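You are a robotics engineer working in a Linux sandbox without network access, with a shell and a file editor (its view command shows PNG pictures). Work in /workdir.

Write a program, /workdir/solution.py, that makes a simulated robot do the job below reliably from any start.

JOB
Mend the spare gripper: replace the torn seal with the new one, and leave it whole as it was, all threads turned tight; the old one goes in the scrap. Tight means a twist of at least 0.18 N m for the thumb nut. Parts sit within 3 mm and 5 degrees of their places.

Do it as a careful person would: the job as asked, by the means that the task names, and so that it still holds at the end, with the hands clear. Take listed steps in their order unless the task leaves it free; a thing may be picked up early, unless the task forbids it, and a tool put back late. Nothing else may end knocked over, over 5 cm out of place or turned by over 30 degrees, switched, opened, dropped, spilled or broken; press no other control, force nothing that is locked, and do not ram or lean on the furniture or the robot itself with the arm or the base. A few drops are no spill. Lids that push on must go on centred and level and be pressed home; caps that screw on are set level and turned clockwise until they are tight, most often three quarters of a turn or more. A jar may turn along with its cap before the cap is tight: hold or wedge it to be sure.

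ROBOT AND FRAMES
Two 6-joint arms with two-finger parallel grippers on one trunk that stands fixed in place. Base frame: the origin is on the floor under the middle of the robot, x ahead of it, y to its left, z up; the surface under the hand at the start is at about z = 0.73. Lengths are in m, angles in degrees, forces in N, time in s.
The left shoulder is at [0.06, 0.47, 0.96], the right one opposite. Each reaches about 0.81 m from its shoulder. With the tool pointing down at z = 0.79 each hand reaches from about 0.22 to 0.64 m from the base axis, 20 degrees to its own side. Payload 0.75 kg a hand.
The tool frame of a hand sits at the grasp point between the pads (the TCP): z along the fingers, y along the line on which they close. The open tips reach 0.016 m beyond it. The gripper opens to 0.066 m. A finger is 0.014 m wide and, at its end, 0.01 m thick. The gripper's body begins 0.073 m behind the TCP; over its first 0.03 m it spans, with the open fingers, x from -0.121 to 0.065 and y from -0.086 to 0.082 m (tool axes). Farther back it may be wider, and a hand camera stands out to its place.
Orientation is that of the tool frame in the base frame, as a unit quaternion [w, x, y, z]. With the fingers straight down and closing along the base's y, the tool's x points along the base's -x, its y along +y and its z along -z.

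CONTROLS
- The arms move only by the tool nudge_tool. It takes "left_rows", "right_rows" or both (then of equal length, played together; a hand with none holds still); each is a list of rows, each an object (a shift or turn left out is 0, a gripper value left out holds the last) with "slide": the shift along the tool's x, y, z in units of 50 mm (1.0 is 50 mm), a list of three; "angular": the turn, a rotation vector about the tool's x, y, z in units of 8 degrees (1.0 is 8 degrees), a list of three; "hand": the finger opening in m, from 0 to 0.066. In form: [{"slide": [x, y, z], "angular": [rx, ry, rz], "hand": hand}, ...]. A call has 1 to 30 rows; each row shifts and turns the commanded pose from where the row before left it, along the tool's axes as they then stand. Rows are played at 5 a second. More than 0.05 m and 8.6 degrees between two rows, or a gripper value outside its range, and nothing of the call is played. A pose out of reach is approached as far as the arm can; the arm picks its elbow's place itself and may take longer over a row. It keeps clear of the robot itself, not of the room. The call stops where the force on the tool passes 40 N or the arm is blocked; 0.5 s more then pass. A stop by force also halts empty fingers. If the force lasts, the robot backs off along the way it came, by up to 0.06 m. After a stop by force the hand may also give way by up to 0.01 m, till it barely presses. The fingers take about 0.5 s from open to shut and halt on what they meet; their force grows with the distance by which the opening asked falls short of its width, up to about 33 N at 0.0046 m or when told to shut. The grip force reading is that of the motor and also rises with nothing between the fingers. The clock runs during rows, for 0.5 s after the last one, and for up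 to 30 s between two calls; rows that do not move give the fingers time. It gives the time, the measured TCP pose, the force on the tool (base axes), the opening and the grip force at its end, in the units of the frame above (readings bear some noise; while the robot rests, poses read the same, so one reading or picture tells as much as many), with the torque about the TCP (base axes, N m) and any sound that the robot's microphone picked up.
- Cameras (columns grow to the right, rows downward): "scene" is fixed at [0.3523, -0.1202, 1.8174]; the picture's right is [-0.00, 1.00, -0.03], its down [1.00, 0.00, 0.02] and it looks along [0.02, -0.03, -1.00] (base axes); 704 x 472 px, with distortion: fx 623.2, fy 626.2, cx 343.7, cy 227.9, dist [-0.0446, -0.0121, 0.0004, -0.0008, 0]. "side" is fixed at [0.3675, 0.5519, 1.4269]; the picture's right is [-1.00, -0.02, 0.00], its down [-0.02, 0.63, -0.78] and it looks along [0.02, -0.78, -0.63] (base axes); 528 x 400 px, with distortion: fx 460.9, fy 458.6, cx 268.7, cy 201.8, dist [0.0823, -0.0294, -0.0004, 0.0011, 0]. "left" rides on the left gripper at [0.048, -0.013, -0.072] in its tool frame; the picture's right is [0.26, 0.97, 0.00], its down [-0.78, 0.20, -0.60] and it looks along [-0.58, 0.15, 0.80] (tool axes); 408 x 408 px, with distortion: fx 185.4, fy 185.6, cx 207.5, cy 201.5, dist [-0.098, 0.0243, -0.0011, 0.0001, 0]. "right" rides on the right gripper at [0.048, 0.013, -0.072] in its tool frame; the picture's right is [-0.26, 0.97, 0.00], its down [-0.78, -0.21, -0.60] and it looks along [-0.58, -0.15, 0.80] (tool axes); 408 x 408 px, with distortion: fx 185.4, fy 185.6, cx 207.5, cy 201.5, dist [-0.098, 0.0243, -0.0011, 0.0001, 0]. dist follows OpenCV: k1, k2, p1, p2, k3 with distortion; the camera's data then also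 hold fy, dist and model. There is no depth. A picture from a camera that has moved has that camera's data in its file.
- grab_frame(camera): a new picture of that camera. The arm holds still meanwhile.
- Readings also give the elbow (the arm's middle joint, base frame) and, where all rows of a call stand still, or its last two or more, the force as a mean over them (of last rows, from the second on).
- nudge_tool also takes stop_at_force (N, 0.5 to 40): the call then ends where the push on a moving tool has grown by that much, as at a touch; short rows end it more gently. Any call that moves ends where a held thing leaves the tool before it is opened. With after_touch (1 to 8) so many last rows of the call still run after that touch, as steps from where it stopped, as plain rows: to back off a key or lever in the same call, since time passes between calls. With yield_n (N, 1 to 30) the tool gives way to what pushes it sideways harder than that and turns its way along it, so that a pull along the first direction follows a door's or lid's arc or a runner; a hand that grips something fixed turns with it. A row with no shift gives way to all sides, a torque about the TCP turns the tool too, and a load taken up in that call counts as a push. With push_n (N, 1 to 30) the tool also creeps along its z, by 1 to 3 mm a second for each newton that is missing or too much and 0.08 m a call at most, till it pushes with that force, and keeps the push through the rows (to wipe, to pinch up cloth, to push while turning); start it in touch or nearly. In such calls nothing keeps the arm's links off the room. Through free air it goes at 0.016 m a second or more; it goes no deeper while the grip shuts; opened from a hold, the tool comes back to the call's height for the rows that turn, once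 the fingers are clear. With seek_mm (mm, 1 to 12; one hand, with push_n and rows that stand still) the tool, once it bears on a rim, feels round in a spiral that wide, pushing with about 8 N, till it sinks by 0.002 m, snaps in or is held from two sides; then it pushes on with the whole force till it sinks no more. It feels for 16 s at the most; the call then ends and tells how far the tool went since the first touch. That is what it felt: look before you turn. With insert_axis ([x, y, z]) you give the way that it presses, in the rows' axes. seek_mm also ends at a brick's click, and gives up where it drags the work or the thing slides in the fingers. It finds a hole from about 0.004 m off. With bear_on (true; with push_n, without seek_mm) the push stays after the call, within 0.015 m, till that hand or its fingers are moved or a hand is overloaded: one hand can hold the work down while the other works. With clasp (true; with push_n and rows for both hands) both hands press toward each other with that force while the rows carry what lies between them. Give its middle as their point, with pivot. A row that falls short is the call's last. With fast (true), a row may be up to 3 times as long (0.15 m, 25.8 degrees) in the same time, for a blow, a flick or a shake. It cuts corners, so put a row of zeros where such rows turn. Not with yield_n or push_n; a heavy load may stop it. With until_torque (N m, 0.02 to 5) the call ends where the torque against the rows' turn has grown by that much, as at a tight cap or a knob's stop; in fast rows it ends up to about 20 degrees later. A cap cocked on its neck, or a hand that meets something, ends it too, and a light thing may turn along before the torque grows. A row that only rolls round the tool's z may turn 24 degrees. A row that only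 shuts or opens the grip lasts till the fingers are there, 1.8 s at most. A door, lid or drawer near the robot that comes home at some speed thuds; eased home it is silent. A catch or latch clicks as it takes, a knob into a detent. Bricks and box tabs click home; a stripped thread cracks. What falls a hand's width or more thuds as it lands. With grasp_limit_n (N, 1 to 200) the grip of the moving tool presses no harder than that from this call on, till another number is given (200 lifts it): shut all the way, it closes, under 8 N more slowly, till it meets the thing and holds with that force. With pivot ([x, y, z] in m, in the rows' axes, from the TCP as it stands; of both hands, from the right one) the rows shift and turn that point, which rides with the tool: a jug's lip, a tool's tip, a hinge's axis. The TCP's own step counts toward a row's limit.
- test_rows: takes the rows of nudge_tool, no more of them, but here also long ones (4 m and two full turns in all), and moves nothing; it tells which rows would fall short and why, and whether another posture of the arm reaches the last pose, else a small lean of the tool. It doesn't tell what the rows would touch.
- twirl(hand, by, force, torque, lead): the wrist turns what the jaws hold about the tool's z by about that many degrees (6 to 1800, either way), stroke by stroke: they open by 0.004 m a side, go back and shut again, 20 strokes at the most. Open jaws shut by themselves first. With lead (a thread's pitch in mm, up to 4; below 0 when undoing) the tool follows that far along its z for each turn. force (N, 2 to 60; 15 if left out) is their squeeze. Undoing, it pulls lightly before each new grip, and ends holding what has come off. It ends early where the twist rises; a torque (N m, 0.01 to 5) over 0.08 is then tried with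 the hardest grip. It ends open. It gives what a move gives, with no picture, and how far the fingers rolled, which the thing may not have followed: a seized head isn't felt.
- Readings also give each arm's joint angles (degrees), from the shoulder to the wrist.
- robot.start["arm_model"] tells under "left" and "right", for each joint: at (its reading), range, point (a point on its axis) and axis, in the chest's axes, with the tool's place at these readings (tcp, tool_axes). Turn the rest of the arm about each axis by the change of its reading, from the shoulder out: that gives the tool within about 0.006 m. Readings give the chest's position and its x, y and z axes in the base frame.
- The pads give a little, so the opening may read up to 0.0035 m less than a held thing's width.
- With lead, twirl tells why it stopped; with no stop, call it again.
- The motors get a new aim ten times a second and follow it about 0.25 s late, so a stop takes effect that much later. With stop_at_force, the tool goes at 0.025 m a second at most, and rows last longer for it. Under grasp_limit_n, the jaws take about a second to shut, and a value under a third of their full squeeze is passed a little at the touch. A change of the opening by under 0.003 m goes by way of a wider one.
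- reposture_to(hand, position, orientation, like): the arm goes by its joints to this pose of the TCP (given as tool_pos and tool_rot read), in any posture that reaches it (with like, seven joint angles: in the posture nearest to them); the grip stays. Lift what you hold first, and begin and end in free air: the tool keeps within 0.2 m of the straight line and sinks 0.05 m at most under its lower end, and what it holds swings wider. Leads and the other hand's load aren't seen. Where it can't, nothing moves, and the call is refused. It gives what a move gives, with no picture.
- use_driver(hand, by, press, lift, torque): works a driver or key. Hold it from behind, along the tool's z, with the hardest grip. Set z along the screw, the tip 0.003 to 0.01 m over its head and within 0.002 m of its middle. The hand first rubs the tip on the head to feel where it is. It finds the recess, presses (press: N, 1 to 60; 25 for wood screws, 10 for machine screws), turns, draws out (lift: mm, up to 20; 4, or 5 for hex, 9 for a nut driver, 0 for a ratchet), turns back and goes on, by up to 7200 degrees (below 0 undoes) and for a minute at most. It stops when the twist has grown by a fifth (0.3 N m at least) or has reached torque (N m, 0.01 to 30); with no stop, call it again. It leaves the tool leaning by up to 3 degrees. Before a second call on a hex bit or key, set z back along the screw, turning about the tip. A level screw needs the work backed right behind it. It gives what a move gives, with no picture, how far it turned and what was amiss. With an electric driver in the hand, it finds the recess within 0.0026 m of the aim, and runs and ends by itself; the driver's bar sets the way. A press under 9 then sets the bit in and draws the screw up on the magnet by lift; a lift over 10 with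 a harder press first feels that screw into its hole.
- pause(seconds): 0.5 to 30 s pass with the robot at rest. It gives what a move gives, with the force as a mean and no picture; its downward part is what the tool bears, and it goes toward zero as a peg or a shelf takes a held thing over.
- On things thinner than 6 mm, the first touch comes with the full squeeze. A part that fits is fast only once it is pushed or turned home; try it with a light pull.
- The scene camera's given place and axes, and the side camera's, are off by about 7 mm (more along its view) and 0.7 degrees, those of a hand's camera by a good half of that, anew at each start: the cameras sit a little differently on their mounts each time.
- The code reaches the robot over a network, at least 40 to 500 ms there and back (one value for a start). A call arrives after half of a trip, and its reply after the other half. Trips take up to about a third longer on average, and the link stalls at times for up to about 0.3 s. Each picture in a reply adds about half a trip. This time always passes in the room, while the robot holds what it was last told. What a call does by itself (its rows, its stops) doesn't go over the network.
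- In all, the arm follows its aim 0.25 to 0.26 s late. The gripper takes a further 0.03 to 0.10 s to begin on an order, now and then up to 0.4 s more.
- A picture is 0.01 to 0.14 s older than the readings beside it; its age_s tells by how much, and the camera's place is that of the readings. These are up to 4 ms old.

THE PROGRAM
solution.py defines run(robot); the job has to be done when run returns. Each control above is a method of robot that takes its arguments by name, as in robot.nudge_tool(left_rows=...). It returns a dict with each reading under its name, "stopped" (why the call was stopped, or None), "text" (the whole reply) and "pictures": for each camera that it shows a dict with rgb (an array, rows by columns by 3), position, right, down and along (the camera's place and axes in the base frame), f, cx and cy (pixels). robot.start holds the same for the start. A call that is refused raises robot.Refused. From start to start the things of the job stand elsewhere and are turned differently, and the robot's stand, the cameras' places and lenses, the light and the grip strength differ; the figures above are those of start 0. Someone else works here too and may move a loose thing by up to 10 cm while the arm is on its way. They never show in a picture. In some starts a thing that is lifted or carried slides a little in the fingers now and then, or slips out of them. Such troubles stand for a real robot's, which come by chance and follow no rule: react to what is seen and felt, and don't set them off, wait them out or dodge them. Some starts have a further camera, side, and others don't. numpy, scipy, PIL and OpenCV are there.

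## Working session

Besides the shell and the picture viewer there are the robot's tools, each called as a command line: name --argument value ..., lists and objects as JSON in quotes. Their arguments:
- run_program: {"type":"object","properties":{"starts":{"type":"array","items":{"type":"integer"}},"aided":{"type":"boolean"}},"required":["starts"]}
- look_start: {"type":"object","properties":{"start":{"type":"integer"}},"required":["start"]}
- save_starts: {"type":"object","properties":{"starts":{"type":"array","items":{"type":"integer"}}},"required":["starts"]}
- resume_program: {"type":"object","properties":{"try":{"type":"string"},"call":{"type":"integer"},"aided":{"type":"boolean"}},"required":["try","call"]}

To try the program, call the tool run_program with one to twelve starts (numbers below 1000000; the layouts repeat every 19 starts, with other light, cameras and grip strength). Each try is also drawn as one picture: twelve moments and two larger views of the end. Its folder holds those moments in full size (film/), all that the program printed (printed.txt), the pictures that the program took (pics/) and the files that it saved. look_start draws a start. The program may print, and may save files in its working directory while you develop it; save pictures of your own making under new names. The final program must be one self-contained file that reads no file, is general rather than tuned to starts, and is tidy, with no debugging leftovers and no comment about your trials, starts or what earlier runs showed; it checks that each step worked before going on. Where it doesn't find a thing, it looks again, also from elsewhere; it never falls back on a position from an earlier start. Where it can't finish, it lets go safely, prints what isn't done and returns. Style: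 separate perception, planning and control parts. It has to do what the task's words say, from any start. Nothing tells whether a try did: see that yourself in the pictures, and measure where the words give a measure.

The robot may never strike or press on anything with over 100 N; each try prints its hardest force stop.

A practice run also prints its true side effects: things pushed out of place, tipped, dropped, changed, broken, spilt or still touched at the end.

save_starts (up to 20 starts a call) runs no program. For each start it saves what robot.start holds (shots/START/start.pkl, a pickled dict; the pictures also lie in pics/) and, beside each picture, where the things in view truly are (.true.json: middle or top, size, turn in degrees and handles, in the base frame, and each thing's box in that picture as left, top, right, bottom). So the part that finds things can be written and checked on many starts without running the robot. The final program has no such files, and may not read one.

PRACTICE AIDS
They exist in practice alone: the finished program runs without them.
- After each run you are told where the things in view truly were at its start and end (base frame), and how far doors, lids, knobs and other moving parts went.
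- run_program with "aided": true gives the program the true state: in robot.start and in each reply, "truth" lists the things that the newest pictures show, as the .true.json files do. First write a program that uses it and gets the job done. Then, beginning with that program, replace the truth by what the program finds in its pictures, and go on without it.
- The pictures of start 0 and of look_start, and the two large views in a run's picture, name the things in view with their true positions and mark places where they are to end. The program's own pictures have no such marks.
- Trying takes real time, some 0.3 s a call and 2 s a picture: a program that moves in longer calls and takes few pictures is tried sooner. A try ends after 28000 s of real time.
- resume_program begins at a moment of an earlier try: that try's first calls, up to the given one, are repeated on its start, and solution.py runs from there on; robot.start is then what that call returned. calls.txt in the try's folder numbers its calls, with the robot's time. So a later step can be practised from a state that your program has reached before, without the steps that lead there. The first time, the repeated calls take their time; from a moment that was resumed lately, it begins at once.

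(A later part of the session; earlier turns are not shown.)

```bash
cd /workdir; cat src/d_zeyes.py src/e_kinematics.py
```

```text
# ----------------------------------------------------------------------------
# Perception: reading the hands' pictures
# ----------------------------------------------------------------------------

class View:
    """A hand camera's picture, with the arm's angles and the jaws that stand in its way."""

    def __init__(self, arm, data):
        self.arm, self.picture = arm, Picture(data)
        self.q = arm.linkage.angles(self.picture.reported @ inv(arm.given_mount))
        self.jaws = jaws_shape(arm.width)

    @property
    def camera(self):
        return self.arm.calibration.true_tool(self.arm.side, self.q) @ self.arm.mount

    def top(self, level, low=MAP_LOW, high=MAP_HIGH):
        return TopView(self.picture, self.camera, level, low, high)

    def hand(self, with_load=True):
        """What of the hand and its load is in the way, for fit_shape."""
        tool, held = inv(self.arm.mount), self.arm.held
        return [(self.jaws, tool, 1.5 * MM)] + ([(held.thing.kind.shape, tool @ held.T, 2 * MM)] if held and with_load else [])


def refit(picture, shape, T, covariance, blockers, rounds=2):
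    """Fits a shape in rounds of shrinking doubt."""
    fit = None
    for k in range(rounds):
        fit = fit_shape(picture, shape, T, covariance / 3 ** k, blockers)
        if fit is None:
            return None
        T = fit.T
    return fit


def about(point, covariance):
    """A pose covariance whose turns are about a point."""
    return adjoint(shift(*point)) @ covariance @ adjoint(shift(*point)).T


def fit_mount(arm, views):
    """Where the hand's camera truly sits, from the outline of the jaws in its pictures."""
    given = arm.given_mount
    covariance = adjoint(given) @ spread(3.5, 0.3) @ adjoint(given).T
    twists = []
    for view in views:
        first = fit_shape(view.picture, view.jaws, inv(given), covariance)
        fit = polish(view.picture, view.jaws, first.T, inv(given), np.linalg.inv(covariance), ())
        if fit.match > 0.8:
            twists.append(gap(inv(given), fit.T))
    return inv(inv(given) @ step(np.median(twists, 0))) if twists else given


def tiles_round(centre, radius, level, half=40 * MM):
    steps = np.arange(-np.ceil(radius / half / 2 - 0.5), radius / half / 2 + 0.5) * 2 * half
    return [((centre[0] + x, centre[1] + y, level), half) for x in steps for y in steps
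            if np.hypot(x, y) < radius + half and MAP_LOW[0] + 0.05 < centre[0] + x < MAP_HIGH[0]]


def coloured_tiles(top, tiles, colour, height, reach):
    """The tiles near which the picture has the colour, for something that high over them."""
    pixels = np.argwhere(colour(top.lab) & top.valid)[::3, ::-1]
    kept = []
    for centre, half in tiles:
        middle = apply(inv(top.camera), np.add(centre, (0, 0, height)))
        size = (half + reach) * top.K[0, 0] / max(middle[2], 0.02)
        if np.sum(np.abs(pixels - top.project(middle)).max(1) < size) > 6:
            kept.append((centre, half))
    return kept


def distinct(poses, middle, count):
    """The first few poses that differ from each other."""
    kept = []
    for T in poses:
        if len(kept) < count and all(np.linalg.norm(apply(T, middle) - apply(other, middle)) > 12 * MM or
                                     np.abs(np.abs(np.diag(T.T @ other)[:3]) - 1).max() > 0.05 or
                                     T[:3, 2] @ other[:3, 2] < 0 for other in kept):
            kept.append(T)
    return kept


class Eyes:
    """Keeps the bench and the arms' calibration up to date from the hands' pictures."""

    GOOD, FEWEST = 0.6, 18

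    def __init__(self, bench):
        self.bench, self.calibration = bench, bench.calibration
        self.found_stand = False

    def sight_stand(self, view, without=None):
        """Takes the spare gripper as a landmark, if the picture shows it well."""
        arm, shape = view.arm, self.bench.assembly(without)
        if not arm.sightings:
            fit = self.sweep_for_stand(view, shape)
        else:
            T, covariance = self.calibration.expect(arm.side, view.q, arm.mount)
            fit = refit(view.picture, shape, T, covariance, view.hand(), 1 + (arm.sightings < 4))
        if fit is None or fit.match < self.GOOD or fit.count < (70 if arm.sightings else 200):
            return False
        if not self.found_stand:
            T = view.camera @ fit.T
            self.calibration.place_stand(upright((*T[:2, 3], TABLE), yaw_of(T)))
            self.found_stand = True
        self.calibration.update(arm.side, view.q, arm.mount, fit)
        arm.sightings += 1
        return True

    def sweep_for_stand(self, view, shape):
        if self.found_stand:
            tiles = tiles_round(self.bench.stand[:2, 3], 0.08, TABLE)
            yaws = yaw_of(self.bench.stand) + np.arange(-12, 13, 6) * DEG
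        else:
            tiles, yaws = tiles_round(view.camera[:2, 3], 0.36, TABLE), np.arange(-90, 90, 6) * DEG
        top = view.top(TABLE)
        tiles = coloured_tiles(top, tiles, is_brass if self.bench.nuts[0].seated else is_pale, PLATE_TOP, STUD_Y)
        poses = sweep(top, shape, [turn(z=yaw) for yaw in yaws], tiles, 3 * MM)
        covariance = about((0, 0, PLATE_TOP), spread((7, 7, 12), 4))
        fits = [refit(view.picture, shape, inv(view.camera) @ T, covariance, view.hand())
                for T in distinct(poses, (0, 0, 0), 4)]
        return max(filter(None, fits), key=lambda fit: fit.score, default=None)

    def blockers(self, view, thing):
        stand = inv(view.camera) @ self.bench.stand
        others = [(other.kind.shape, stand @ other.loose, -1 * MM) for other in self.bench.things
                  if other is not thing and other.loose is not None and other.kind is not TRAY]
        return [*view.hand(), (self.bench.assembly(thing), stand, -1 * MM), *others]

    def shows(self, view, thing):
        """Whether enough of a thing would be in sight to tell that it is where it is thought to be."""
        T = inv(view.camera) @ self.bench.where(thing)
        return Outline(view.picture, thing.kind.shape, T, self.blockers(view, thing)).weight.sum() > 1.2 * self.FEWEST

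    def believable(self, view, kind, fit, blockers, fewest):
        """Whether enough of a thing's edges were found, and its colour lies between them."""
        if fit is None or fit.match < self.GOOD or fit.count < fewest:
            return False
        seen = apply(fit.T, kind.skin)
        seen = seen[view.picture.inside(view.picture.project(seen))]
        for shape, place, margin in blockers:
            seen = seen[~shape.hides(inv(place)[:3, 3], apply(inv(place), seen), margin)]
        return len(seen) > 1 and kind.colour(view.picture.sample(view.picture.lab, view.picture.project(seen))).mean() > 0.5

    def best_of(self, view, thing, poses, covariance, fewest):
        """The thing's pose, fitted from whichever of the poses the picture bears out best, or None."""
        blockers, kind = self.blockers(view, thing), thing.kind
        fits = [refit(view.picture, kind.shape, inv(view.camera) @ T, about(kind.middle, covariance), blockers)
                for T in poses]
        twins = [self.bench.where(other) for other in self.bench.things if other.kind is kind and other is not thing]
        fits = [fit for fit in fits if self.believable(view, kind, fit, blockers, fewest) and not any(
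            T is not None and np.linalg.norm(apply(view.camera @ fit.T, kind.middle) - apply(T, kind.middle)) < 18 * MM
            for T in twins)]
        if not fits:
            return None
        return tidied(kind, view.camera @ max(fits, key=lambda fit: fit.score).T)

    def locate(self, view, thing, doubt=4):
        """The pose of a thing that lies within a few millimetres of where it is thought to be, or None."""
        return self.best_of(view, thing, [self.bench.where(thing)], spread(doubt, (1.5, 1.5, doubt)), self.FEWEST)

    def verify(self, view, thing):
        """Notes where exactly a thing lies; false if the view shows that it is not about where it was."""
        if thing.seated:
            self.sight_stand(view)
        T = self.locate(view, thing)
        if T is not None:
            self.bench.note(thing, T)
        elif not thing.fast and self.shows(view, thing):
            self.bench.lose(thing, self.bench.where(thing)[:3, 3])
            return False
        return True

    def search(self, view, thing, centre, radius, leaning=False):
        """The pose of a thing that lies anywhere within the radius, on the table or on the spare gripper, or None."""
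        bench, kind = self.bench, thing.kind
        reach = radius + 0.22
        top = view.top(bench.level, np.maximum(centre[:2] - reach, MAP_LOW - 0.1), centre[:2] + reach)
        tiles = tiles_round(centre, radius, bench.level + (7 * MM if kind is NEW_SEAL else 0))
        if thing.last_seen is not None and kind is not TRAY:
            heights = [POST_TOP] if kind.slab else [PLATE_TOP]
            tiles += [(apply(bench.stand, (0, y, z)), 36 * MM) for y in (-40 * MM, 40 * MM) for z in heights]
        tiles = coloured_tiles(top, tiles, kind.colour, 10 * MM, 10 * MM)
        poses = [] if thing.seat is None else [bench.stand @ bench.seat_of(thing)]
        for rest in kind.rests + (kind.leans if leaning else []):
            poses += distinct(sweep(top, kind.shape, kind.turned(rest), tiles, 3 * MM), kind.middle,
                              4 if rest is kind.rests[0] else 2)
        return self.best_of(view, thing, poses, spread((4, 4, 7), 8 if leaning else (2, 2, 4)),
                            min(0.2 * len(kind.shape.point), 70))

    def check_hold(self, view):
        """Finds how the held thing sits between the jaws."""
        arm, hold = view.arm, view.arm.held
        kind = hold.thing.kind
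        for covariance in (spread((1.5, 1.5, 3), 1.5), spread((4, 4, 6), 7)):
            fit = refit(view.picture, kind.shape, inv(arm.mount) @ hold.T, covariance, view.hand(False), 1)
            if fit and fit.match > self.GOOD:
                T = arm.mount @ fit.T
                straight = kind is NUT and T[:3, 2] @ hold.T[:3, 2] > np.cos(5 * DEG)
                hold.T = pose(T[:3, 3], hold.T[:3, :3]) if straight else T
                return True
        return False


def tidied(kind, T):
    """The pose set upright if it nearly is; a nut is also turned about its own axis till its x is level."""
    R, axis = T[:3, :3], T[:3, 2]
    if kind is NUT:
        plumb = abs(axis[2]) > np.cos(8 * DEG)
        axis = np.array([0, 0, np.sign(axis[2])]) if plumb else axis
        across = np.array([1.0, 0, 0]) if plumb else unit(np.cross((0, 0, 1), axis))
        R = np.c_[across, np.cross(axis, across), axis]
    elif tilt_of(T) * kind.radius < 2.5 * MM or kind is TRAY:
        R = rot((0, 0, yaw_of(T)))
    return pose(apply(T, kind.middle) - R @ kind.middle, R)


# ----------------------------------------------------------------------------
# Planning: the arms' geometry
# ----------------------------------------------------------------------------

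def about_y(angle):
    c, s = np.cos(angle), np.sin(angle)
    return np.array([[c, 0, s], [0, 1, 0], [-s, 0, c]])


def about_z(angle):
    c, s = np.cos(angle), np.sin(angle)
    return np.array([[c, -s, 0], [s, c, 0], [0, 0, 1]])


class Linkage:
    """An arm's six angles: waist, shoulder (from upright), elbow, forearm roll, wrist bend and wrist roll."""

    def __init__(self, model, chest):
        points, tcp = apply(chest, model["point"]), apply(chest, model["tcp"])
        self.shoulder = points[1]
        self.upper, self.fore, self.hand = np.linalg.norm(np.diff([*points[[1, 3, 5]], tcp], axis=0), axis=1)
        axes = Rotation.from_matrix(chest[:3, :3] @ np.array(model["tool_axes"]).T).as_matrix()
        joints = [0, 1, 3, 4, 5, 6]
        zero = self.angles(pose(tcp, axes)) - np.array(model["at"])[joints] * DEG
        self.limits = np.array(model["range"])[joints] * DEG + (zero * [0, 1, 1, 0, 1, 0])[:, None]

    def chain(self, q):
        """The tool's pose, and a point on and the direction of each joint's axis."""
        waist = about_z(q[0])
        upper, fore = waist @ about_y(q[1]), waist @ about_y(q[1] + q[2])
        rolled = fore @ about_z(q[3])
        tool = rolled @ about_y(q[4]) @ about_z(q[5])
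        elbow = self.shoulder + self.upper * upper[:, 2]
        wrist = elbow + self.fore * fore[:, 2]
        points = np.array([self.shoulder, self.shoulder, elbow, wrist, wrist, wrist])
        axes = np.array([waist[:, 2], waist[:, 1], waist[:, 1], fore[:, 2], rolled[:, 1], tool[:, 2]])
        return pose(wrist + self.hand * tool[:, 2], tool), points, axes

    def tool(self, q):
        return self.chain(q)[0]

    def jacobian(self, q, point=None):
        T, points, axes = self.chain(q)
        return np.r_[np.cross(axes, (T[:3, 3] if point is None else point) - points).T, axes.T]

    def angles(self, T):
        """The elbow-up angles for a pose of the tool; the arm is stretched out if that lies too far."""
        x, y, z = T[:3, 3] - self.hand * T[:3, 2] - self.shoulder
        waist, out = np.arctan2(y, x), np.hypot(x, y)
        cosine = (out * out + z * z - self.upper ** 2 - self.fore ** 2) / (2 * self.upper * self.fore)
        elbow = np.arccos(np.clip(cosine, -1, 1))
        shoulder = np.arctan2(out, z) - np.arctan2(self.fore * np.sin(elbow), self.upper + self.fore * np.cos(elbow))
        R = (about_z(waist) @ about_y(shoulder + elbow)).T @ T[:3, :3]
        return np.array([waist, shoulder, elbow, np.arctan2(R[1, 2], R[0, 2]),
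                         np.arccos(np.clip(R[2, 2], -1, 1)), np.arctan2(R[2, 1], -R[2, 0])])

    def room(self, q):
        """The least angle by which a posture keeps from a joint's stop, a stretched elbow or a straight wrist."""
        stops = np.minimum(q - self.limits[:, 0], self.limits[:, 1] - q).min()
        return min(stops, q[2] - 14 * DEG, q[4] - 14 * DEG, 80 * DEG - abs(q[3]))


def lean_and_yaw(T):
    """Splits a tool's turn into a yaw about the upright and a lean from pointing straight down."""
    axis = np.cross((0, 0, -1), T[:3, 2])
    lean = unit(axis) * np.arctan2(np.linalg.norm(axis), -T[2, 2])
    return lean, yaw_of(turn(*-lean) @ T @ inv(FLIP))


def trace(start, end, angles_for, pace):
    """Poses a row apart on the straight line to the end, rolling the way that the wrist allows."""
    (lean0, yaw0), (lean1, yaw1) = lean_and_yaw(start), lean_and_yaw(end)
    joints = angles_for(end) - angles_for(start)
    spin = joints[0] - joints[5] + wrap(yaw1 - yaw0 - joints[0] + joints[5])
    line = end[:3, 3] - start[:3, 3]
    count = max(np.linalg.norm(line) / pace, np.hypot(spin, 1.5 * np.linalg.norm(lean1 - lean0)) / (7.8 * DEG))
    return [pose(start[:3, 3] + part * line, rot(lean0 + part * (lean1 - lean0)) @ about_z(yaw0 + part * spin)) @ FLIP
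            for part in np.linspace(0, 1, int(np.ceil(count + 1e-9)) + 1)[1:]]


def eased(path):
    """The path smoothed so that it starts and ends gently."""
    padded = np.r_[path[:1], path, path[-1:], path[-1:]]
    return (padded[:-2] + padded[1:-1] + padded[2:]) / 3
```

```bash
cd /workdir; cat src/f_planning.py
```

```text
# ----------------------------------------------------------------------------
# Planning: grasps, places and routes that keep clear of everything
# ----------------------------------------------------------------------------

PLATFORM = box(0.2, 0.8, 0, 0.885, (-0.007, 0))
WRIST = np.concatenate([
    lattice(mm(*range(-45, 41, 12)), mm(*range(-88, 89, 11)), mm(-69)),
    lattice(mm(*range(-125, -45, 11)), mm(*range(-30, 31, 12)), mm(-69)),
    lattice(mm(46, 58, 70), mm(*range(-30, 31, 12)), mm(-62)),
    lattice(mm(-125, 70), mm(-30, -10, 10, 30), mm(-85, -105, -125)),
    lattice(mm(-45, -15, 15, 40), mm(-88, 88), mm(-85, -105)),
    lattice(mm(-45, 0, 45), mm(-45, 0, 45), mm(-140, -170, -200, -230))])


@lru_cache(64)
def hand_points(opening):
    """Points all over the hand, in the tool's frame."""
    jaws = []
    for z in np.arange(16, -70, -7):
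        low, high, thick = (np.interp(-z, [-16, 15, 33, 60], values)
                            for values in ([-7, -13, -19, -28], [8, 14.5, 18, 22], [10, 15, 24, 36]))
        across = opening / 2 + np.linspace(0, thick, 3) * MM
        jaws.append(lattice(np.linspace(low, high, 3) * MM, np.r_[across, -across], [z * MM]))
    return np.concatenate([*jaws, WRIST])


def thing_points(kind):
    """Points all over the box round a thing, in its own frame."""
    low, high = kind.hull.min(0), kind.hull.max(0)
    return lattice(*(np.linspace(a, b, 2 + int((b - a) / (11 * MM))) for a, b in zip(low, high)))


def loaded_points(arm, opening):
    """Points all over a hand and what it holds, in the tool's frame."""
    load = [apply(arm.held.T, thing_points(arm.held.thing.kind))] if arm.held else []
    return np.concatenate([hand_points(opening), *load])


class Terrain:
    """How high everything on the bench reaches over each cell of the map, with a margin all round."""

    def __init__(self, bench, without=None, margin=3.5 * MM):
        self.level = bench.level
        known = np.zeros(MAP_SHAPE, np.float32)
        if bench.tray.loose is not None:
            paint(known, map_pixels(apply(bench.where(bench.tray), TRAY.hull)), TRAY_FLOOR, 0)
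        for corners in sorted([PLATFORM, *bench.solids(without)], key=lambda corners: corners[:, 2].max()):
            paint(known, map_pixels(corners), corners[:, 2].max() - self.level + 0.75 * margin, margin)
        self.height = np.maximum(bench.strange, known)
        self.empty, self.airy = (cv2.distanceTransform(np.uint8(free), cv2.DIST_L2, 5) * CELL
                                 for free in (bench.bare & (self.height == 0), self.height < 70 * MM))

    def clearance(self, T, points):
        points = apply(T, points)
        return (points[:, 2] - self.level - self.height[cells(points)]).min()

    def grounded(self, kind, T):
        """The pose let down or raised on to the table or the tray's floor, if it is near that."""
        floor = self.level + min(self.height[cells(apply(T, kind.middle))], TRAY_FLOOR)
        height = apply(T, kind.hull)[:, 2].min() - floor
        return shift(z=-height) @ T if height < 5 * MM else T


class Grasp:
    """A pose of the tool in a thing's frame. It may be taken `spare` less deep; `ready` ones suit the seat."""

    def __init__(self, centre, closing, lean, depth, spare, width, cost, ready):
        approach = rot(np.array(closing) * lean * DEG) @ (0, 0, -1)
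        self.T = pose(centre + (depth - TIP_REACH) * approach, np.c_[np.cross(closing, approach), closing, approach])
        self.spare, self.width, self.cost, self.ready = spare, width, cost, ready
        self.opening, self.release = min(OPEN, width + 20 * MM), min(OPEN, width + 10 * MM)


def slab_grasps(kind):
    width, thick = np.ptp(kind.hull, axis=0)[[0, 2]]
    return [Grasp(mm(0, along, 0), (side, 0, 0), lean, depth, depth + thick - 5 * MM, width,
                  0.004 * abs(along) + 0.005 * abs(lean) - 8 * depth, abs(along) <= 20 and abs(lean) <= 20)
            for along in (0, 10, -10, 20, -20, 35, -35, 50, -50, 64, -64) for lean in range(-50, 51, 10)
            for depth in (mm(3.5) if kind is PLATE else mm(3.5, 9)) for side in (1, -1)]


def nut_grasps():
    return [Grasp(mm(0, 0, 10), (1, 0, 0), lean, 9.5 * MM, 7 * MM, 24.5 * MM, 0.1 * (lean != 0), lean == 0)
            for lean in (0, 20, -20, 35, -35, 42, -42, 50, -50, 130, -130, 138, -138, 145, -145)]


def finger_grasps():
    grasps = []
    for side in (1, -1):
        for lean in (0, 20, -20, 35, -35, 42, -42, 50, -50):
            cost = 0.1 * (lean != 0) + 0.25 * (side > 0) * (lean == 0)
            grasps.append(Grasp(mm(0, -3, 42), (side, 0, 0), lean, 8 * MM, 7 * MM, 19.5 * MM, cost, lean == 0))
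            for closing, width in (((side, 0, 0), 25.5 * MM), ((0, side, 0), 24 * MM)):
                grasps.append(Grasp(mm(0, 0, 18), closing, lean, 5 * MM, 6 * MM, width, 0.4, False))
    return grasps


GRASPS = {kind: sorted(grasps, key=lambda grasp: grasp.cost) for kind, grasps in [
    (NUT, nut_grasps()), (FINGER, finger_grasps()),
    *((kind, slab_grasps(kind)) for kind in (PLATE, NEW_SEAL, TORN_SEAL))]}


class Hold:
    """How a hand holds a thing, or is going to: T is the thing's pose in the tool's frame."""

    def __init__(self, thing, grasp, T):
        self.thing, self.grasp, self.T = thing, grasp, T


class Plan:
    """Which arm takes the thing from its place with the tool where, and at which pose it lets it go."""

    def __init__(self, arm, hold, place, tool, goal, cost):
        self.arm, self.hold, self.place, self.tool, self.goal, self.cost = arm, hold, place, tool, goal, cost
        self.final = False


def backed(T, distance):
    return T @ shift(z=-distance)


def hover_height(hold):
    """How far back from a grasp the finger tips are clear of the thing."""
    return min(TIP_REACH - apply(hold.T, hold.thing.kind.hull)[:, 2].min() + 30 * MM, 70 * MM)


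def strain(arm, T):
    """A cost for how near a pose comes to the arm's limits; infinite beyond them."""
    room = arm.linkage.room(arm.linkage.angles(T) - arm.calibration.offsets(arm.side))
    return np.inf if room < 3 * DEG else 0.12 * max(0.0, 1 - room / (20 * DEG))


def forearm_clear(arm, T, terrain):
    elbow, wrist = arm.linkage.chain(arm.linkage.angles(T))[1][2:4]
    girth = mm(0, 0, -45) + lattice(mm(-35, 0, 35), mm(-35, 0, 35), [0])
    return terrain.clearance(np.eye(4), (np.linspace(elbow, wrist, 14)[:, None] + girth).reshape(-1, 3)) > 0


def roll_of(arm, T):
    return arm.linkage.angles(T)[5]


def feasible_grasps(arm, thing, place, terrain, ready_only=False, bound=np.inf):
    """The grasps that this arm can make on a thing at this place, as (cost, tool pose, hold), cheapest first."""
    for grasp in GRASPS[thing.kind]:
        if grasp.cost > bound:
            return
        for alike in thing.kind.alike if thing.kind is NUT else [np.eye(4)]:
            T = place @ alike @ grasp.T
            if T[2, 2] > -np.cos(56 * DEG) or abs(T[2, 1]) > np.sin(40 * DEG) or (ready_only and not grasp.ready):
                continue
            cost = grasp.cost + max(strain(arm, T), strain(arm, backed(T, 45 * MM)))
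            if cost == np.inf:
                continue
            points = hand_points(grasp.opening)
            short = max(0.0, 0.5 * MM - terrain.clearance(T, points)) / -T[2, 2]
            T = backed(T, short)
            if short <= grasp.spare and forearm_clear(arm, T, terrain) and all(
                    terrain.clearance(backed(T, back), points) > 0 for back in mm(0, 20, 40)):
                yield cost + 16 * short, T, Hold(thing, grasp, inv(T) @ place @ alike)


def best_goal(arm, hold, start, goals, terrain, bound=np.inf):
    """The cheapest of the goals (cost, pose) at which the hand can let the thing go, and its cost."""
    best, back, roll = None, inv(hold.T), roll_of(arm, start)
    points = hand_points(hold.grasp.release)
    for cost, goal in goals:
        T = goal @ back
        if cost >= bound:
            break
        if T[2, 2] > -np.cos(56 * DEG):
            continue
        cost += strain(arm, T) + 0.04 * abs(roll_of(arm, T) - roll)
        if cost < bound and strain(arm, backed(T, 45 * MM)) < np.inf:
            short = max(0.0, -terrain.clearance(T, points))
            T, cost = shift(z=short) @ T, cost + 6 * short + 60 * max(short - 4.5 * MM, 0)
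            if (short < 9 * MM and cost < bound and terrain.clearance(backed(T, 30 * MM), points) > 0 and
                    forearm_clear(arm, T, terrain)):
                best, bound = shift(z=short) @ goal, cost
    return best, bound


def plan_transfer(arm, thing, place, goals, terrain, ready_only=False):
    """The cheapest pair of a grasp and a goal, or None."""
    plan = None
    for cost, T, hold in feasible_grasps(arm, thing, place, terrain, ready_only) if goals else ():
        bound = plan.cost if plan else np.inf
        if hold.grasp.cost + goals[0][0] + 0.05 >= bound:
            break
        cost += 0.02 * abs(roll_of(arm, T) - arm.q[5])
        goal, rest = best_goal(arm, hold, T, goals, terrain, bound - cost)
        if goal is not None and cost + rest < bound:
            plan = Plan(arm, hold, place, T, goal, cost + rest)
    return plan


def seat_goals(bench, thing):
    return [(0.0, bench.stand @ bench.seat_of(thing) @ alike) for alike in thing.kind.alike]


def tray_goals(bench):
    """Poses for a seal in the tray: flat in its middle if the hand has room there."""
    goals = [(0.01 * abs(x) + 0.003 * abs(y) + 0.02 * abs(tilt),
              bench.where(bench.tray) @ shift(x * MM, y * MM, TRAY_FLOOR) @ TORN_SEAL.resting((0, tilt)) @ alike)
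             for x in (0, 5, -5) for y in (0, 14, -14) for tilt in (0, 8, -8, 16, -16, 24, -24)
             for alike in TORN_SEAL.alike]
    return sorted(goals, key=lambda goal: goal[0])


def distance_to_lane(points, start, end):
    lane = end - start
    part = np.clip(np.sum((points - start) * lane, -1) / (np.sum(lane * lane, -1) + 1e-9), 0, 1)
    return np.linalg.norm(points - start - part[..., None] * lane, axis=-1)


def spot_costs(bench, thing, spots, near):
    """Spots cost more the longer the ways to and from them are, and the more they are in other things' ways."""
    kind, home = thing.kind, bench.stand[:2, 3]
    out = np.linalg.norm(spots - home, axis=1)
    cost = (0.5 if kind.slab else 0.25) * (out + np.linalg.norm(spots - near[:2], axis=1)) + np.maximum(out - 0.33, 0)
    for other in bench.things:
        for place in (None if other.seated else bench.where(other), other.spot) if other is not thing else ():
            if place is not None:
                there, sizes = place[:2, 3], np.minimum([kind.radius, other.kind.radius], 0.06)
                tall = (kind is FINGER) != (other.kind is FINGER)
                away = np.minimum(distance_to_lane(spots, home, there), distance_to_lane(there, home, spots))
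                cost += (2 if tall else 0.5) * np.maximum(sizes.max() + 35 * MM - away, 0)
                cost += 6 * np.maximum(sizes.sum() + (80 if tall and (kind.slab or other.kind.slab) else 45) * MM - np.linalg.norm(spots - there, axis=1), 0)
    return cost


def table_goals(bench, thing, worker, arm, terrain, rest, near):
    """Poses on the bare table that the arm reaches, and from which the worker can take the thing again."""
    spots = lattice(*(np.arange(low, high, 0.01) for low, high in zip(MAP_LOW, MAP_HIGH)), [bench.level])
    room = terrain.empty[cells(spots)]
    reach = np.max([np.linalg.norm((spots - each.linkage.shoulder)[:, :2], axis=1) for each in (worker, arm)], 0)
    usable = (room > 35 * MM) & (reach < 0.61)
    spots = spots[usable]
    costs = spot_costs(bench, thing, spots[:, :2], near) + 3 * np.maximum(55 * MM - room[usable], 0)
    costs += 3 * np.maximum(0.115 - terrain.airy[cells(spots)], 0) + np.maximum(reach[usable] - 0.48, 0)
    turns = [turn(z=yaw * DEG) @ rest for yaw in range(0, 360, 15 if thing.kind.slab else 30)]
    footprints = np.array([apply(T, thing_points(thing.kind)) for T in turns])
    goals, tried = [], np.zeros((0, 3))
    for k in np.argsort(costs):
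        if len(goals) > 90 or len(tried) > 120:
            break
        if np.all(np.linalg.norm(tried - spots[k], axis=1) > 19 * MM):
            tried = np.r_[tried, spots[k:k + 1]]
            for j in np.flatnonzero(terrain.empty[cells(spots[k] + footprints)].min(1) > 12 * MM):
                goal = shift(*spots[k]) @ turns[j]
                again = (grasp[0] for grasp in feasible_grasps(worker, thing, goal, terrain, True, 0.04))
                cost = next(again, np.inf) if rest[2, 2] > 0.9 else 0.0
                if cost < 0.25:
                    goals.append((costs[k] + cost, goal))
    return sorted(goals, key=lambda goal: goal[0])


def plan_move(bench, arms, thing, destination):
    """The next move toward the destination: straight there, or else to the table for a better grasp."""
    worker, terrain = arms[0], Terrain(bench, thing)
    place = bench.where(thing) if thing.seated else terrain.grounded(thing.kind, bench.where(thing))
    if destination != "table":
        goals = seat_goals(bench, thing) if destination == "seat" else tray_goals(bench)
        plan = plan_transfer(worker, thing, place, goals, terrain, ready_only=destination == "seat")
        if plan:
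            plan.final = True
            return plan
    able = [arm for arm in arms if any(feasible_grasps(arm, thing, place, terrain))]
    for rest in thing.kind.rests:
        plans = [plan_transfer(arm, thing, place, table_goals(bench, thing, worker, arm, terrain, rest, place[:3, 3]), terrain)
                 for arm in able]
        if any(plans):
            return min(filter(None, plans), key=lambda plan: plan.cost)
    return None


def reserve_spots(bench, worker, helper):
    """Keeps the nearest room for the cover plate, and room where the new seal can change hands."""
    for thing, arm in ((bench.seal, helper), (bench.plate, worker)):
        near, terrain = bench.where(thing)[:3, 3], Terrain(bench, thing)
        goals = table_goals(bench, thing, worker, arm, terrain, thing.kind.rests[0], near)
        thing.spot = goals[0][1] if goals else None


def route(arm, goal, terrain, points, margin=18 * MM):
    """Poses that lead to the goal as low as they can, drawn taut over whatever is in the way."""
    track = [arm.tool, *trace(arm.tool, goal, arm.angles_for, 12 * MM)]
    ceiling = max(track[0][2, 3], goal[2, 3], terrain.level + 0.3)
    heights = [min(T[2, 3] + max(0.0, margin - terrain.clearance(T, points)), ceiling) for T in track]
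    poses, here = [], 0
    while True:
        poses.append(shift(z=heights[here] - track[here][2, 3]) @ track[here])
        if here == len(track) - 1:
            return poses
        slopes = (np.array(heights[here + 1:]) - heights[here]) / np.arange(1, len(track) - here)
        here += 1 + np.flatnonzero(slopes > slopes.max() - 0.1 * MM)[-1]


def viewpoint(arm, target, height, terrain, yaw=0.0):
    """A pose from which the hand's camera has a point in sight: over it, or as near as the arm gets. Or None."""
    outward = unit(target[:2] - arm.linkage.shoulder[:2])
    facing, points = np.arctan2(outward[1], outward[0]), loaded_points(arm, OPEN)
    for back in np.arange(0, 0.26, 0.03):
        T = upright((*(target[:2] - back * outward), terrain.level + height), yaw + facing * min(back / 0.09, 1)) @ FLIP
        T = shift(z=np.clip(30 * MM - terrain.clearance(T, points), 0, max(0.33 - height, 0))) @ T
        if strain(arm, T) < 0.06 and terrain.clearance(T, points) > 20 * MM:
            return T
    return None


def home_of(arm):
    return upright((0.3, 0.75 * arm.linkage.shoulder[1], TABLE + 0.32)) @ FLIP
```

```bash
cd /workdir; cat src/g_arm.py
```

```text
# ----------------------------------------------------------------------------
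# Control: one arm
# ----------------------------------------------------------------------------

class Trouble(Exception):
    """A step did not work."""


class Slipped(Trouble):
    """The held thing has left the jaws."""


def reading_pose(reply, side):
    w, x, y, z = reply[side + "_tool_rot"]
    return pose(reply[side + "_tool_pos"], Rotation.from_quat([x, y, z, w]).as_matrix())


class Friction:
    """Kalman filter over how far each joint's command must lie from its reading: by its sag, and by its play either
    way. The rows are relative, so it also finds by how much the robot's command has drifted from the one kept here."""

    PLAY = np.array([0.14, 0.55, 0.36, 0.15, 0.19, 0.18]) * DEG
    STRAY = np.array([0.08, 0.2, 0.18, 0.08, 0.12, 0.1]) * DEG
    WEIGHT = np.array([-1.15, -0.3, -0.4, 0.55]) * DEG

    def __init__(self, linkage):
        self.linkage = linkage
        self.state = np.r_[np.zeros(6), self.PLAY, self.WEIGHT]
        self.covariance = np.diag(np.r_[self.STRAY, 0.22 * self.PLAY, np.full(4, 0.2 * DEG), np.zeros(6)] ** 2)

    @staticmethod
    def slope(q, way):
        upper, fore = np.sin(q[1]), np.sin(q[1] + q[2])
        weight = np.zeros((6, 4))
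        weight[1], weight[2, 2] = (upper, fore, 0, way[1] * max(upper, 0)), fore
        return np.c_[np.eye(6), np.diag(way), weight]

    def aim(self, q, way=np.zeros(6)):
        """The command that brings joints, each moving its way, to these angles; with no way, the one that rests there."""
        return q + self.slope(q, way) @ self.state

    def doubt_command(self, q, angles):
        lever = self.linkage.jacobian(q, np.zeros(3)) * angles
        self.covariance[-6:, -6:] += lever @ lever.T

    def learn(self, q, way, short, travel):
        """Takes in how far each joint fell short of its aim after a move in free air; returns the command's drift."""
        keep = np.r_[np.full(6, np.exp(-0.1 - travel / (10 * DEG))), np.ones(16)]
        P = self.covariance * np.outer(keep, keep)
        P[:6, :6] += np.diag((1 - keep[:6] ** 2) * self.STRAY ** 2)
        moved = np.abs(way) == 1
        slope = np.c_[self.slope(q, way), -np.linalg.inv(self.linkage.jacobian(q, np.zeros(3)))][moved]
        doubt = slope @ P @ slope.T + np.eye(moved.sum()) * (0.06 * DEG) ** 2
        gain, limit = P @ slope.T @ np.linalg.inv(doubt), 3 * np.sqrt(np.diag(doubt))
        state = np.r_[self.state, np.zeros(6)]
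        state = keep * state + gain @ np.clip(short[moved] + slope @ (state - keep * state), -limit, limit)
        state[6:12] = np.clip(state[6:12], 0.5 * self.PLAY, 1.8 * self.PLAY)
        self.state, self.covariance = state[:-6], P - gain @ slope @ P
        return step(state[-6:])


class Arm:
    """Moves one hand to true poses in spite of its joints' offsets, sag and friction."""

    def __init__(self, robot, side, linkage, calibration):
        self.robot, self.side, self.linkage, self.calibration = robot, side, linkage, calibration
        self.reply = robot.start
        self.given_mount = inv(reading_pose(self.reply, side)) @ Picture(robot.start["pictures"][side]).reported
        self.mount = self.given_mount
        self.friction = Friction(linkage)
        self.command = linkage.tool(self.friction.aim(self.q))
        self.friction.doubt_command(self.q, 0.7 * DEG)
        self.held = None
        self.heard = ""
        self.sightings = 0

    @property
    def q(self):
        return self.linkage.angles(reading_pose(self.reply, self.side))

    @property
    def tool(self):
        return self.calibration.true_tool(self.side, self.q)

    @property
    def width(self):
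        return self.reply[self.side + "_gripper_width"]

    @property
    def force(self):
        return np.array(self.reply[self.side + "_wrist_force"])

    @property
    def twist(self):
        """The torque that resists a clockwise roll."""
        return -reading_pose(self.reply, self.side)[:3, 2] @ self.reply[self.side + "_moment"]

    def angles_for(self, T):
        return self.calibration.angles_for(self.side, T)

    def look(self):
        return View(self, self.robot.grab_frame(camera=self.side)["pictures"][self.side])

    def send(self, rows, **options):
        """Plays rows of (twist, opening); returns why the arm stopped early, if it did."""
        for first in range(0, len(rows), 30):
            batch, command = [], self.command
            for move, opening in rows[first:first + 30]:
                batch.append({"slide": (move[:3] / 0.05).tolist(), "angular": (move[3:] / (8 * DEG)).tolist()})
                if opening is not None:
                    batch[-1]["hand"] = float(opening)
                command = command @ step(move)
            self.reply = self.robot.nudge_tool(**{self.side + "_rows": batch}, **options)
            stopped = self.reply["stopped"]
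            self.command = reading_pose(self.reply, self.side) if stopped else command
            self.friction.doubt_command(self.q, 1.5 * Friction.PLAY if stopped else 0.025 * DEG)
            self.heard += " " + str(self.reply.get("heard") or "")
            if self.held and (self.width < 6 * MM or "left the tool" in (stopped or "")):
                raise Slipped(f"the {self.held.thing.name} slipped out of the jaws")
            if stopped:
                return stopped
        return None

    def rows_to(self, aims, opening=None):
        """The rows that command these angles one after another."""
        rows, here = [], self.command
        for q in aims:
            target = self.linkage.tool(q)
            whole = gap(here, target)
            parts = int(np.ceil(max(np.linalg.norm(whole[:3]) / 0.048, np.linalg.norm(whole[3:]) / (8.4 * DEG), 1e-6)))
            for remaining in range(parts, 0, -1):
                move = gap(here, target) / remaining
                rows.append((move, None if rows else opening))
                here = here @ step(move)
        return rows

    def follow(self, path, opening=None, free=True, **options):
        """Runs along a list of angles, leading each joint by its friction, and relaxes at the end."""
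        start = here = self.q
        way, aims = np.zeros(6), []
        for q in path:
            way, here = np.clip(way + (q - here) / (0.05 * DEG), -1, 1), q
            aims.append(self.friction.aim(q, way))
        stopped = self.send(self.rows_to([*aims, aims[-1], aims[-1], self.friction.aim(here)], opening), **options)
        if free and not stopped:
            self.command = self.friction.learn(here, way, here - self.q, np.abs(here - start)[:3].max()) @ self.command
        return stopped

    def glide(self, *legs, **options):
        """Moves the tool along straight legs, each a pose and a pace per row, with eased corners and ends."""
        track = [self.tool]
        for T, pace in legs:
            track += trace(track[-1], T, self.angles_for, pace)
        return self.follow(eased(np.array([self.q, *map(self.angles_for, track[1:])])), **options)

    def relax(self, opening=None):
        """Takes the push off the hand where it stands, and then sets the jaws."""
        rows = self.rows_to([self.friction.aim(self.q)])
        self.send(rows if opening is None else [*rows, (np.zeros(6), opening), (np.zeros(6), None)])

    def grip(self, opening):
        self.send([(np.zeros(6), opening), (np.zeros(6), None)])
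        return self.width

    def roll(self, angle, rate=22 * DEG, **options):
        count = int(np.ceil(abs(angle) / rate))
        return self.send([(np.r_[np.zeros(5), angle / count], None)] * count, **options)

    def lever(self, point):
        """How a point of the tool moves, and the tool turns, with each joint."""
        return self.linkage.jacobian(self.q, apply(reading_pose(self.reply, self.side), point))

    def settle(self, T, point=(0, 0, 0), across=1.0 * MM, height=1.5 * MM, spin=1.0 * DEG, tries=3, free=True):
        """Brings a point of the tool to where it is with the tool at T, by the shoulder and the wrist if they can."""
        for left in range(tries, -1, -1):
            now = self.tool
            miss = np.r_[apply(T, point) - apply(now, point), rotvec(T[:3, :3] @ now[:3, :3].T)]
            sideways, askew = np.linalg.norm(miss[:2]), np.linalg.norm(miss[3:5]) > 1.6 * DEG
            if sideways < across and abs(miss[2]) < height and abs(miss[5]) < spin and not askew:
                return True
            if not left:
                return False
            change = self.angles_for(T) - self.q
            if not askew and sideways < 3 * MM and abs(miss[2]) < 6 * MM:
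                used = [True, True, abs(miss[2]) > 0.8 * height, abs(miss[5]) > 0.6 * spin]
                joints, axes = np.array([3, 4, 1, 5])[used], np.array([0, 1, 2, 5])[used]
                change = np.zeros(6)
                change[joints] = np.linalg.lstsq(self.lever(point)[np.ix_(axes, joints)], miss[axes], rcond=None)[0]
            if self.follow([self.q + change], free=free):
                return False

    def lifted(self, T, height):
        """The pose from which the shoulder alone lowers the tool by that height to T."""
        q = self.angles_for(T)
        q[1] += height / self.linkage.jacobian(q)[2, 1]
        return self.calibration.true_tool(self.side, q)

    def sink(self, depth):
        """Lowers the tool by the shoulder alone, so that the other joints' friction cannot bend its way."""
        change = np.eye(6)[1] * -depth / self.lever(np.zeros(3))[2, 1]
        return self.follow([self.q + part * change for part in (0.25, 0.5, 0.75, 1)], free=False)

    def stir(self, depth, point, radius):
        """Bears down like sink while the wrist leads a point of the tool round a widening spiral and back."""
        lever = self.lever(point)
        down = np.eye(6)[1] * -depth / lever[2, 1]
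        sideways = np.eye(6)[:, 3:5] @ np.linalg.inv(lever[:2, 3:5])
        spiral = [radius * np.sin(np.pi * part) * rot((0, 0, 6 * np.pi * part))[:2, 0] for part in np.linspace(0, 1, 22)]
        return self.follow([self.q + down + sideways @ offset for offset in spiral], free=False)
```

```bash
cd /workdir; cat src/h_skills.py
```

```text
# ----------------------------------------------------------------------------
# Control: what the hands can do
# ----------------------------------------------------------------------------

CRUISE, CAREFUL, GENTLE = 32 * MM, 9 * MM, 5 * MM       # the tool's way in one row
PRESS = 3 * MM                                           # how far a thing is aimed beyond where it comes to rest
STROKE, NUT_CLEAR = 155 * DEG, 34 * MM                   # half a stroke of the wrist; the jaws' opening between strokes
SNUG, FIRM, TIGHT = 0.12, 0.23, 0.31                     # N m beyond the wrist's own friction


class Hands:
    """Looks, takes, carries, fits and screws, with one hand over the bench at a time."""

    def __init__(self, bench, arms):
        self.bench, self.arms, self.eyes = bench, arms, Eyes(bench)

    def travel(self, arm, goal, opening=None, free=True):
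        """Goes to a pose over whatever is in the way."""
        for other in self.arms:
            if other is not arm:
                self.go_home(other)
        self.cross(arm, goal, opening, free)

    def cross(self, arm, goal, opening=None, free=True):
        rise, *way = route(arm, goal, Terrain(self.bench), loaded_points(arm, max(arm.width, opening or 0)))
        if arm.glide((rise, CAREFUL), *((T, CRUISE) for T in way), (goal, CAREFUL), opening=opening, free=free):
            raise Trouble(f"the {arm.side} hand met something on its way")

    def go_home(self, arm):
        if np.linalg.norm(arm.tool[:3, 3] - home_of(arm)[:3, 3]) > 40 * MM:
            self.cross(arm, home_of(arm))

    def look_at(self, arm, target, height, yaw=0.0):
        """A view of a point from that high over the table, or None if the arm cannot get one."""
        T = viewpoint(arm, target, height, Terrain(self.bench), yaw)
        if T is None:
            return None
        self.travel(arm, T, None if arm.held else OPEN)
        return arm.look()

    def find(self, thing):
        """Looks for a thing round where it was last seen, from one place after another."""
        centre = thing.last_seen
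        ring = [centre + 0.11 * rot((0, 0, angle))[:, 0] for angle in np.array([180, 60, -60, 120, -120, 0]) * DEG]
        looks = [(centre, 0.2, 0, 0.12), (centre, 0.2, 90, 0.15), (centre, 0.2, -90, 0.15),
                 *((target, 0.2, 0, 0.15) for target in ring), *((2 * target - centre, 0.28, 0, 0.2) for target in ring)]
        for target, height, yaw, radius in looks:
            arm = min([arm for arm in self.arms if arm.held] or self.arms,
                      key=lambda arm: np.linalg.norm(target - arm.linkage.shoulder) + 0.1 * self.arms.index(arm))
            view = self.look_at(arm, target, height, yaw * DEG)
            for leaning in (False, True) if view else ():
                T = self.eyes.search(view, thing, target, radius, leaning)
                if T is not None:
                    return self.bench.note(thing, T)
        raise Trouble(f"the {thing.name} cannot be found")

    def confirm(self, view, thing):
        if not self.eyes.verify(view, thing):
            raise Trouble(f"the {thing.name} is not where it was")

    def reach(self, plan):
        """Brings the open jaws round a thing; returns the tool's aim."""
        arm, hold, thing = plan.arm, plan.hold, plan.hold.thing
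        self.travel(arm, backed(plan.tool, hover_height(hold)), hold.grasp.opening)
        self.confirm(arm.look(), thing)
        moved = gap(plan.place, self.bench.where(thing))
        if np.linalg.norm(moved[:3]) > 9 * MM or np.linalg.norm(moved[3:]) > 9 * DEG:
            raise Trouble(f"the {thing.name} lies otherwise than planned")
        T = plan.place @ step(moved) @ inv(plan.place) @ plan.tool
        above = backed(T, hover_height(hold) - 22 * MM)
        arm.glide((above, CAREFUL))
        arm.settle(above, across=1.8 * MM, height=5 * MM, spin=2 * DEG)
        if arm.glide((T, CAREFUL), free=False):
            raise Trouble(f"the jaws met something on their way to the {thing.name}")
        arm.settle(T, across=2 * MM, height=1.2 * MM, spin=3 * DEG, tries=2, free=False)
        return T

    def take(self, plan):
        arm, hold, thing = plan.arm, plan.hold, plan.hold.thing
        T = self.reach(plan)
        if thing.kind is NUT and thing.seated:
            self.unscrew(arm, thing)
            hold.T = shift(z=arm.tool[2, 3] - self.bench.where(thing)[2, 3] - hold.T[2, 3]) @ hold.T
        elif abs(arm.grip(0) - hold.grasp.width) < 3 * MM:
            hold.T = shift(*gap(arm.tool, T)[:3] * (1, 0, 1)) @ hold.T
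        else:
            raise Trouble(f"the jaws did not close well on the {thing.name}")
        arm.held = hold
        self.bench.lose(thing, arm.tool[:3, 3])

    def let_go(self, arm):
        """Opens the jaws without first easing off, backs away and looks at what was left there; returns that view."""
        hold, thing = arm.held, arm.held.thing
        self.bench.note(thing, arm.tool @ hold.T)
        arm.held = None
        arm.grip(hold.grasp.release)
        arm.glide((backed(arm.tool, hover_height(hold)), CAREFUL))
        view = arm.look()
        self.confirm(view, thing)
        return view

    def set_down(self, arm, goal):
        T = goal @ inv(arm.held.T)
        self.travel(arm, shift(z=14 * MM) @ T)
        arm.glide((shift(z=-PRESS) @ T, GENTLE), free=False)
        return self.let_go(arm)

    def scrap(self, arm, goal):
        """Lays the held thing into the tray, after a look past it to see that the tray is still there."""
        bench, hold = self.bench, arm.held
        T = shift(z=70 * MM) @ goal @ inv(hold.T)
        self.travel(arm, min((T @ shift(y=side * 60 * MM) for side in (1, -1)), key=lambda T: T[0, 3]))
        view = arm.look()
        self.eyes.check_hold(view)
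        if not self.eyes.verify(view, bench.tray):
            self.find(bench.tray)
        goal, _ = best_goal(arm, hold, arm.tool, tray_goals(bench), Terrain(bench))
        if goal is None:
            raise Trouble(f"the {hold.thing.name} cannot go into the tray as it is held")
        self.confirm(self.set_down(arm, goal), bench.tray)

    def fit(self, arm, goal):
        """Threads the held part on to its posts or studs and lets it go on its seat."""
        hold, bench, thing = arm.held, self.bench, arm.held.thing
        seat = bench.seat_of(thing)
        seat = min((seat @ alike for alike in thing.kind.alike), key=lambda T: np.linalg.norm(gap(bench.stand @ T, goal)))
        gates = {NUT: [STUD_TOP], FINGER: [POST_TOP]}.get(thing.kind, [POST_TOP, STUD_TOP])

        def tool_at(height):
            return bench.stand @ shift(z=height - seat[2, 3]) @ seat @ inv(hold.T)

        def height():
            return (arm.tool @ hold.T)[2, 3] - bench.level

        def passes(gate):
            T = arm.lifted(tool_at(gate), 3.5 * MM)
            if np.linalg.norm(gap(arm.tool, T)[:3]) > 5 * MM:
                arm.glide((T, GENTLE))
            arm.settle(T, hold.T[:3, 3], across=0.7 * MM, height=2 * MM, spin=0.5 * MM / thing.kind.radius)
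            for attempt in range(3):
                depth = height() - gate + (4 + attempt) * MM
                arm.stir(depth, hold.T[:3, 3], 1.5 * MM * attempt) if attempt else arm.sink(depth)
                if height() < gate - 2.5 * MM:
                    return True
            return False

        for _ in range(3):
            self.travel(arm, tool_at(gates[0] + 22 * MM))
            view = arm.look()
            if not self.eyes.check_hold(view):
                raise Trouble(f"the {thing.name} has shifted in the jaws")
            self.eyes.sight_stand(view)
            if strain(arm, tool_at(seat[2, 3])) == np.inf or tool_at(0)[2, 2] > -np.cos(30 * DEG):
                raise Trouble(f"the {thing.name} sits too crooked in the jaws")
            if all(passes(gate) for gate in gates):
                break
        else:
            raise Trouble(f"the {thing.name} does not go on")
        arm.heard = ""
        if thing.kind is not NUT:
            for beyond in mm(5, 8, 11, 14):
                arm.glide((tool_at(seat[2, 3] - beyond), GENTLE), free=False)
                if clicked(arm) if thing.kind is FINGER else height() < seat[2, 3] + 1.5 * MM:
                    break
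        self.let_go(arm)
        thing.fast = thing.seated and (thing.kind is not NUT) and (thing.kind is not FINGER or clicked(arm))

    def regrip(self, arm, nut, roll):
        """Opens the jaws a little, rolls the wrist back and takes the nut again."""
        arm.relax(NUT_CLEAR)
        over = (self.bench.stand @ nut.seat)[:3, 3]
        T = arm.tool
        T[:3, 3] = *over[:2], np.clip(T[2, 3], over[2] + 20 * MM, over[2] + 24 * MM)
        arm.settle(T, across=2.5 * MM, height=1.5 * MM, tries=2, free=False)
        arm.roll(roll - arm.q[5])
        if abs(arm.grip(0) - 2 * NUT_RADIUS) > 3.5 * MM:
            raise Trouble("the jaws did not close well on the thumb nut")

    def unscrew(self, arm, nut):
        """Turns a nut back till it follows a light pull; ends with the jaws shut on it."""
        for _ in range(20):
            self.regrip(arm, nut, STROKE)
            arm.roll(-2 * STROKE)
            nut.turned -= STROKE - arm.q[5]
            if nut.turned < -0.05 * NUT_THREAD:
                nut.fast, nut.turned, before = False, 0.0, arm.tool
                arm.sink(-8 * MM)
                if arm.tool[2, 3] - before[2, 3] > 4.5 * MM:
                    return arm.glide((before, GENTLE), free=False)
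        raise Trouble("a thumb nut does not come off")

    def screw_down(self, arm, nut):
        """Turns a nut on till it is tight; one that binds too soon is turned back and started anew."""
        idle = []
        for _ in range(20):
            self.regrip(arm, nut, -STROKE)
            while arm.q[5] < STROKE - 15 * DEG:
                before = arm.q[5]
                stopped = arm.roll(min(STROKE - before, 200 * DEG), 8 * DEG, until_torque=SNUG)
                nut.turned += arm.q[5] - before
                if not stopped:
                    idle.append(arm.twist)
                elif self.draws_tight(arm, np.clip(np.median(idle), 0.03, 0.1) if idle else 0.1):
                    if nut.turned > 0.7 * NUT_THREAD:
                        return
                    return self.unscrew(arm, nut)
        raise Trouble("a thumb nut does not get tight")

    @staticmethod
    def draws_tight(arm, friction):
        """Turns on in small steps; true if the twist grows to the full, or if the jaws slip round at nearly that."""
        peak = 0
        for count in range(20):
            arm.roll(3 * DEG)
            twist = arm.twist - friction
            peak = max(peak, twist)
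            if twist > TIGHT or (peak > FIRM and twist < peak - SNUG):
                return True
            if arm.q[5] > STROKE + 8 * DEG or (count > 2 and twist < SNUG / 2):
                break
        return False

    def tighten(self, plan):
        arm, nut = plan.arm, plan.hold.thing
        self.reach(plan)
        self.screw_down(arm, nut)
        arm.relax(NUT_CLEAR)
        arm.glide((backed(arm.tool, hover_height(plan.hold)), CAREFUL))
        if not nut.turned:
            raise Trouble("a thumb nut did not start straight")
        nut.fast, view = True, arm.look()
        self.eyes.sight_stand(view)
        T = self.eyes.locate(view, nut)
        if T is not None and (inv(self.bench.where(nut)) @ T)[2, 3] > 0.6 * NUT_TRAVEL:
            nut.fast = False
            raise Trouble("a thumb nut is not down on the plate")

    def recover(self, trouble):
        """After a step that failed: puts down what is still held and backs away with open jaws."""
        for arm in self.arms:
            hold = arm.held
            if hold and not isinstance(trouble, Slipped):
                arm.relax()
                terrain, kind = Terrain(self.bench), hold.thing.kind
                for rest in kind.rests:
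                    goals = table_goals(self.bench, hold.thing, self.arms[0], arm, terrain, rest, arm.tool[:3, 3])
                    goal, _ = best_goal(arm, hold, arm.tool, goals, terrain)
                    if goal is not None:
                        return self.set_down(arm, goal)
                room = terrain.clearance(arm.tool, loaded_points(arm, arm.width))
                arm.glide((shift(z=-max(room, 0)) @ arm.tool, CAREFUL), free=False)
            if hold:
                self.bench.lose(hold.thing, arm.tool[:3, 3])
                arm.held = None
            if Terrain(self.bench).clearance(arm.tool, hand_points(arm.width)) < 15 * MM or hold:
                arm.relax(min(OPEN, max(arm.width, 20 * MM) + 10 * MM))
                arm.glide((backed(arm.tool, 40 * MM), CAREFUL), free=False)


def clicked(arm):
    """Whether a catch was heard to take, and not to come undone since."""
    return arm.heard.rfind("snap") > arm.heard.rfind("pop")
```

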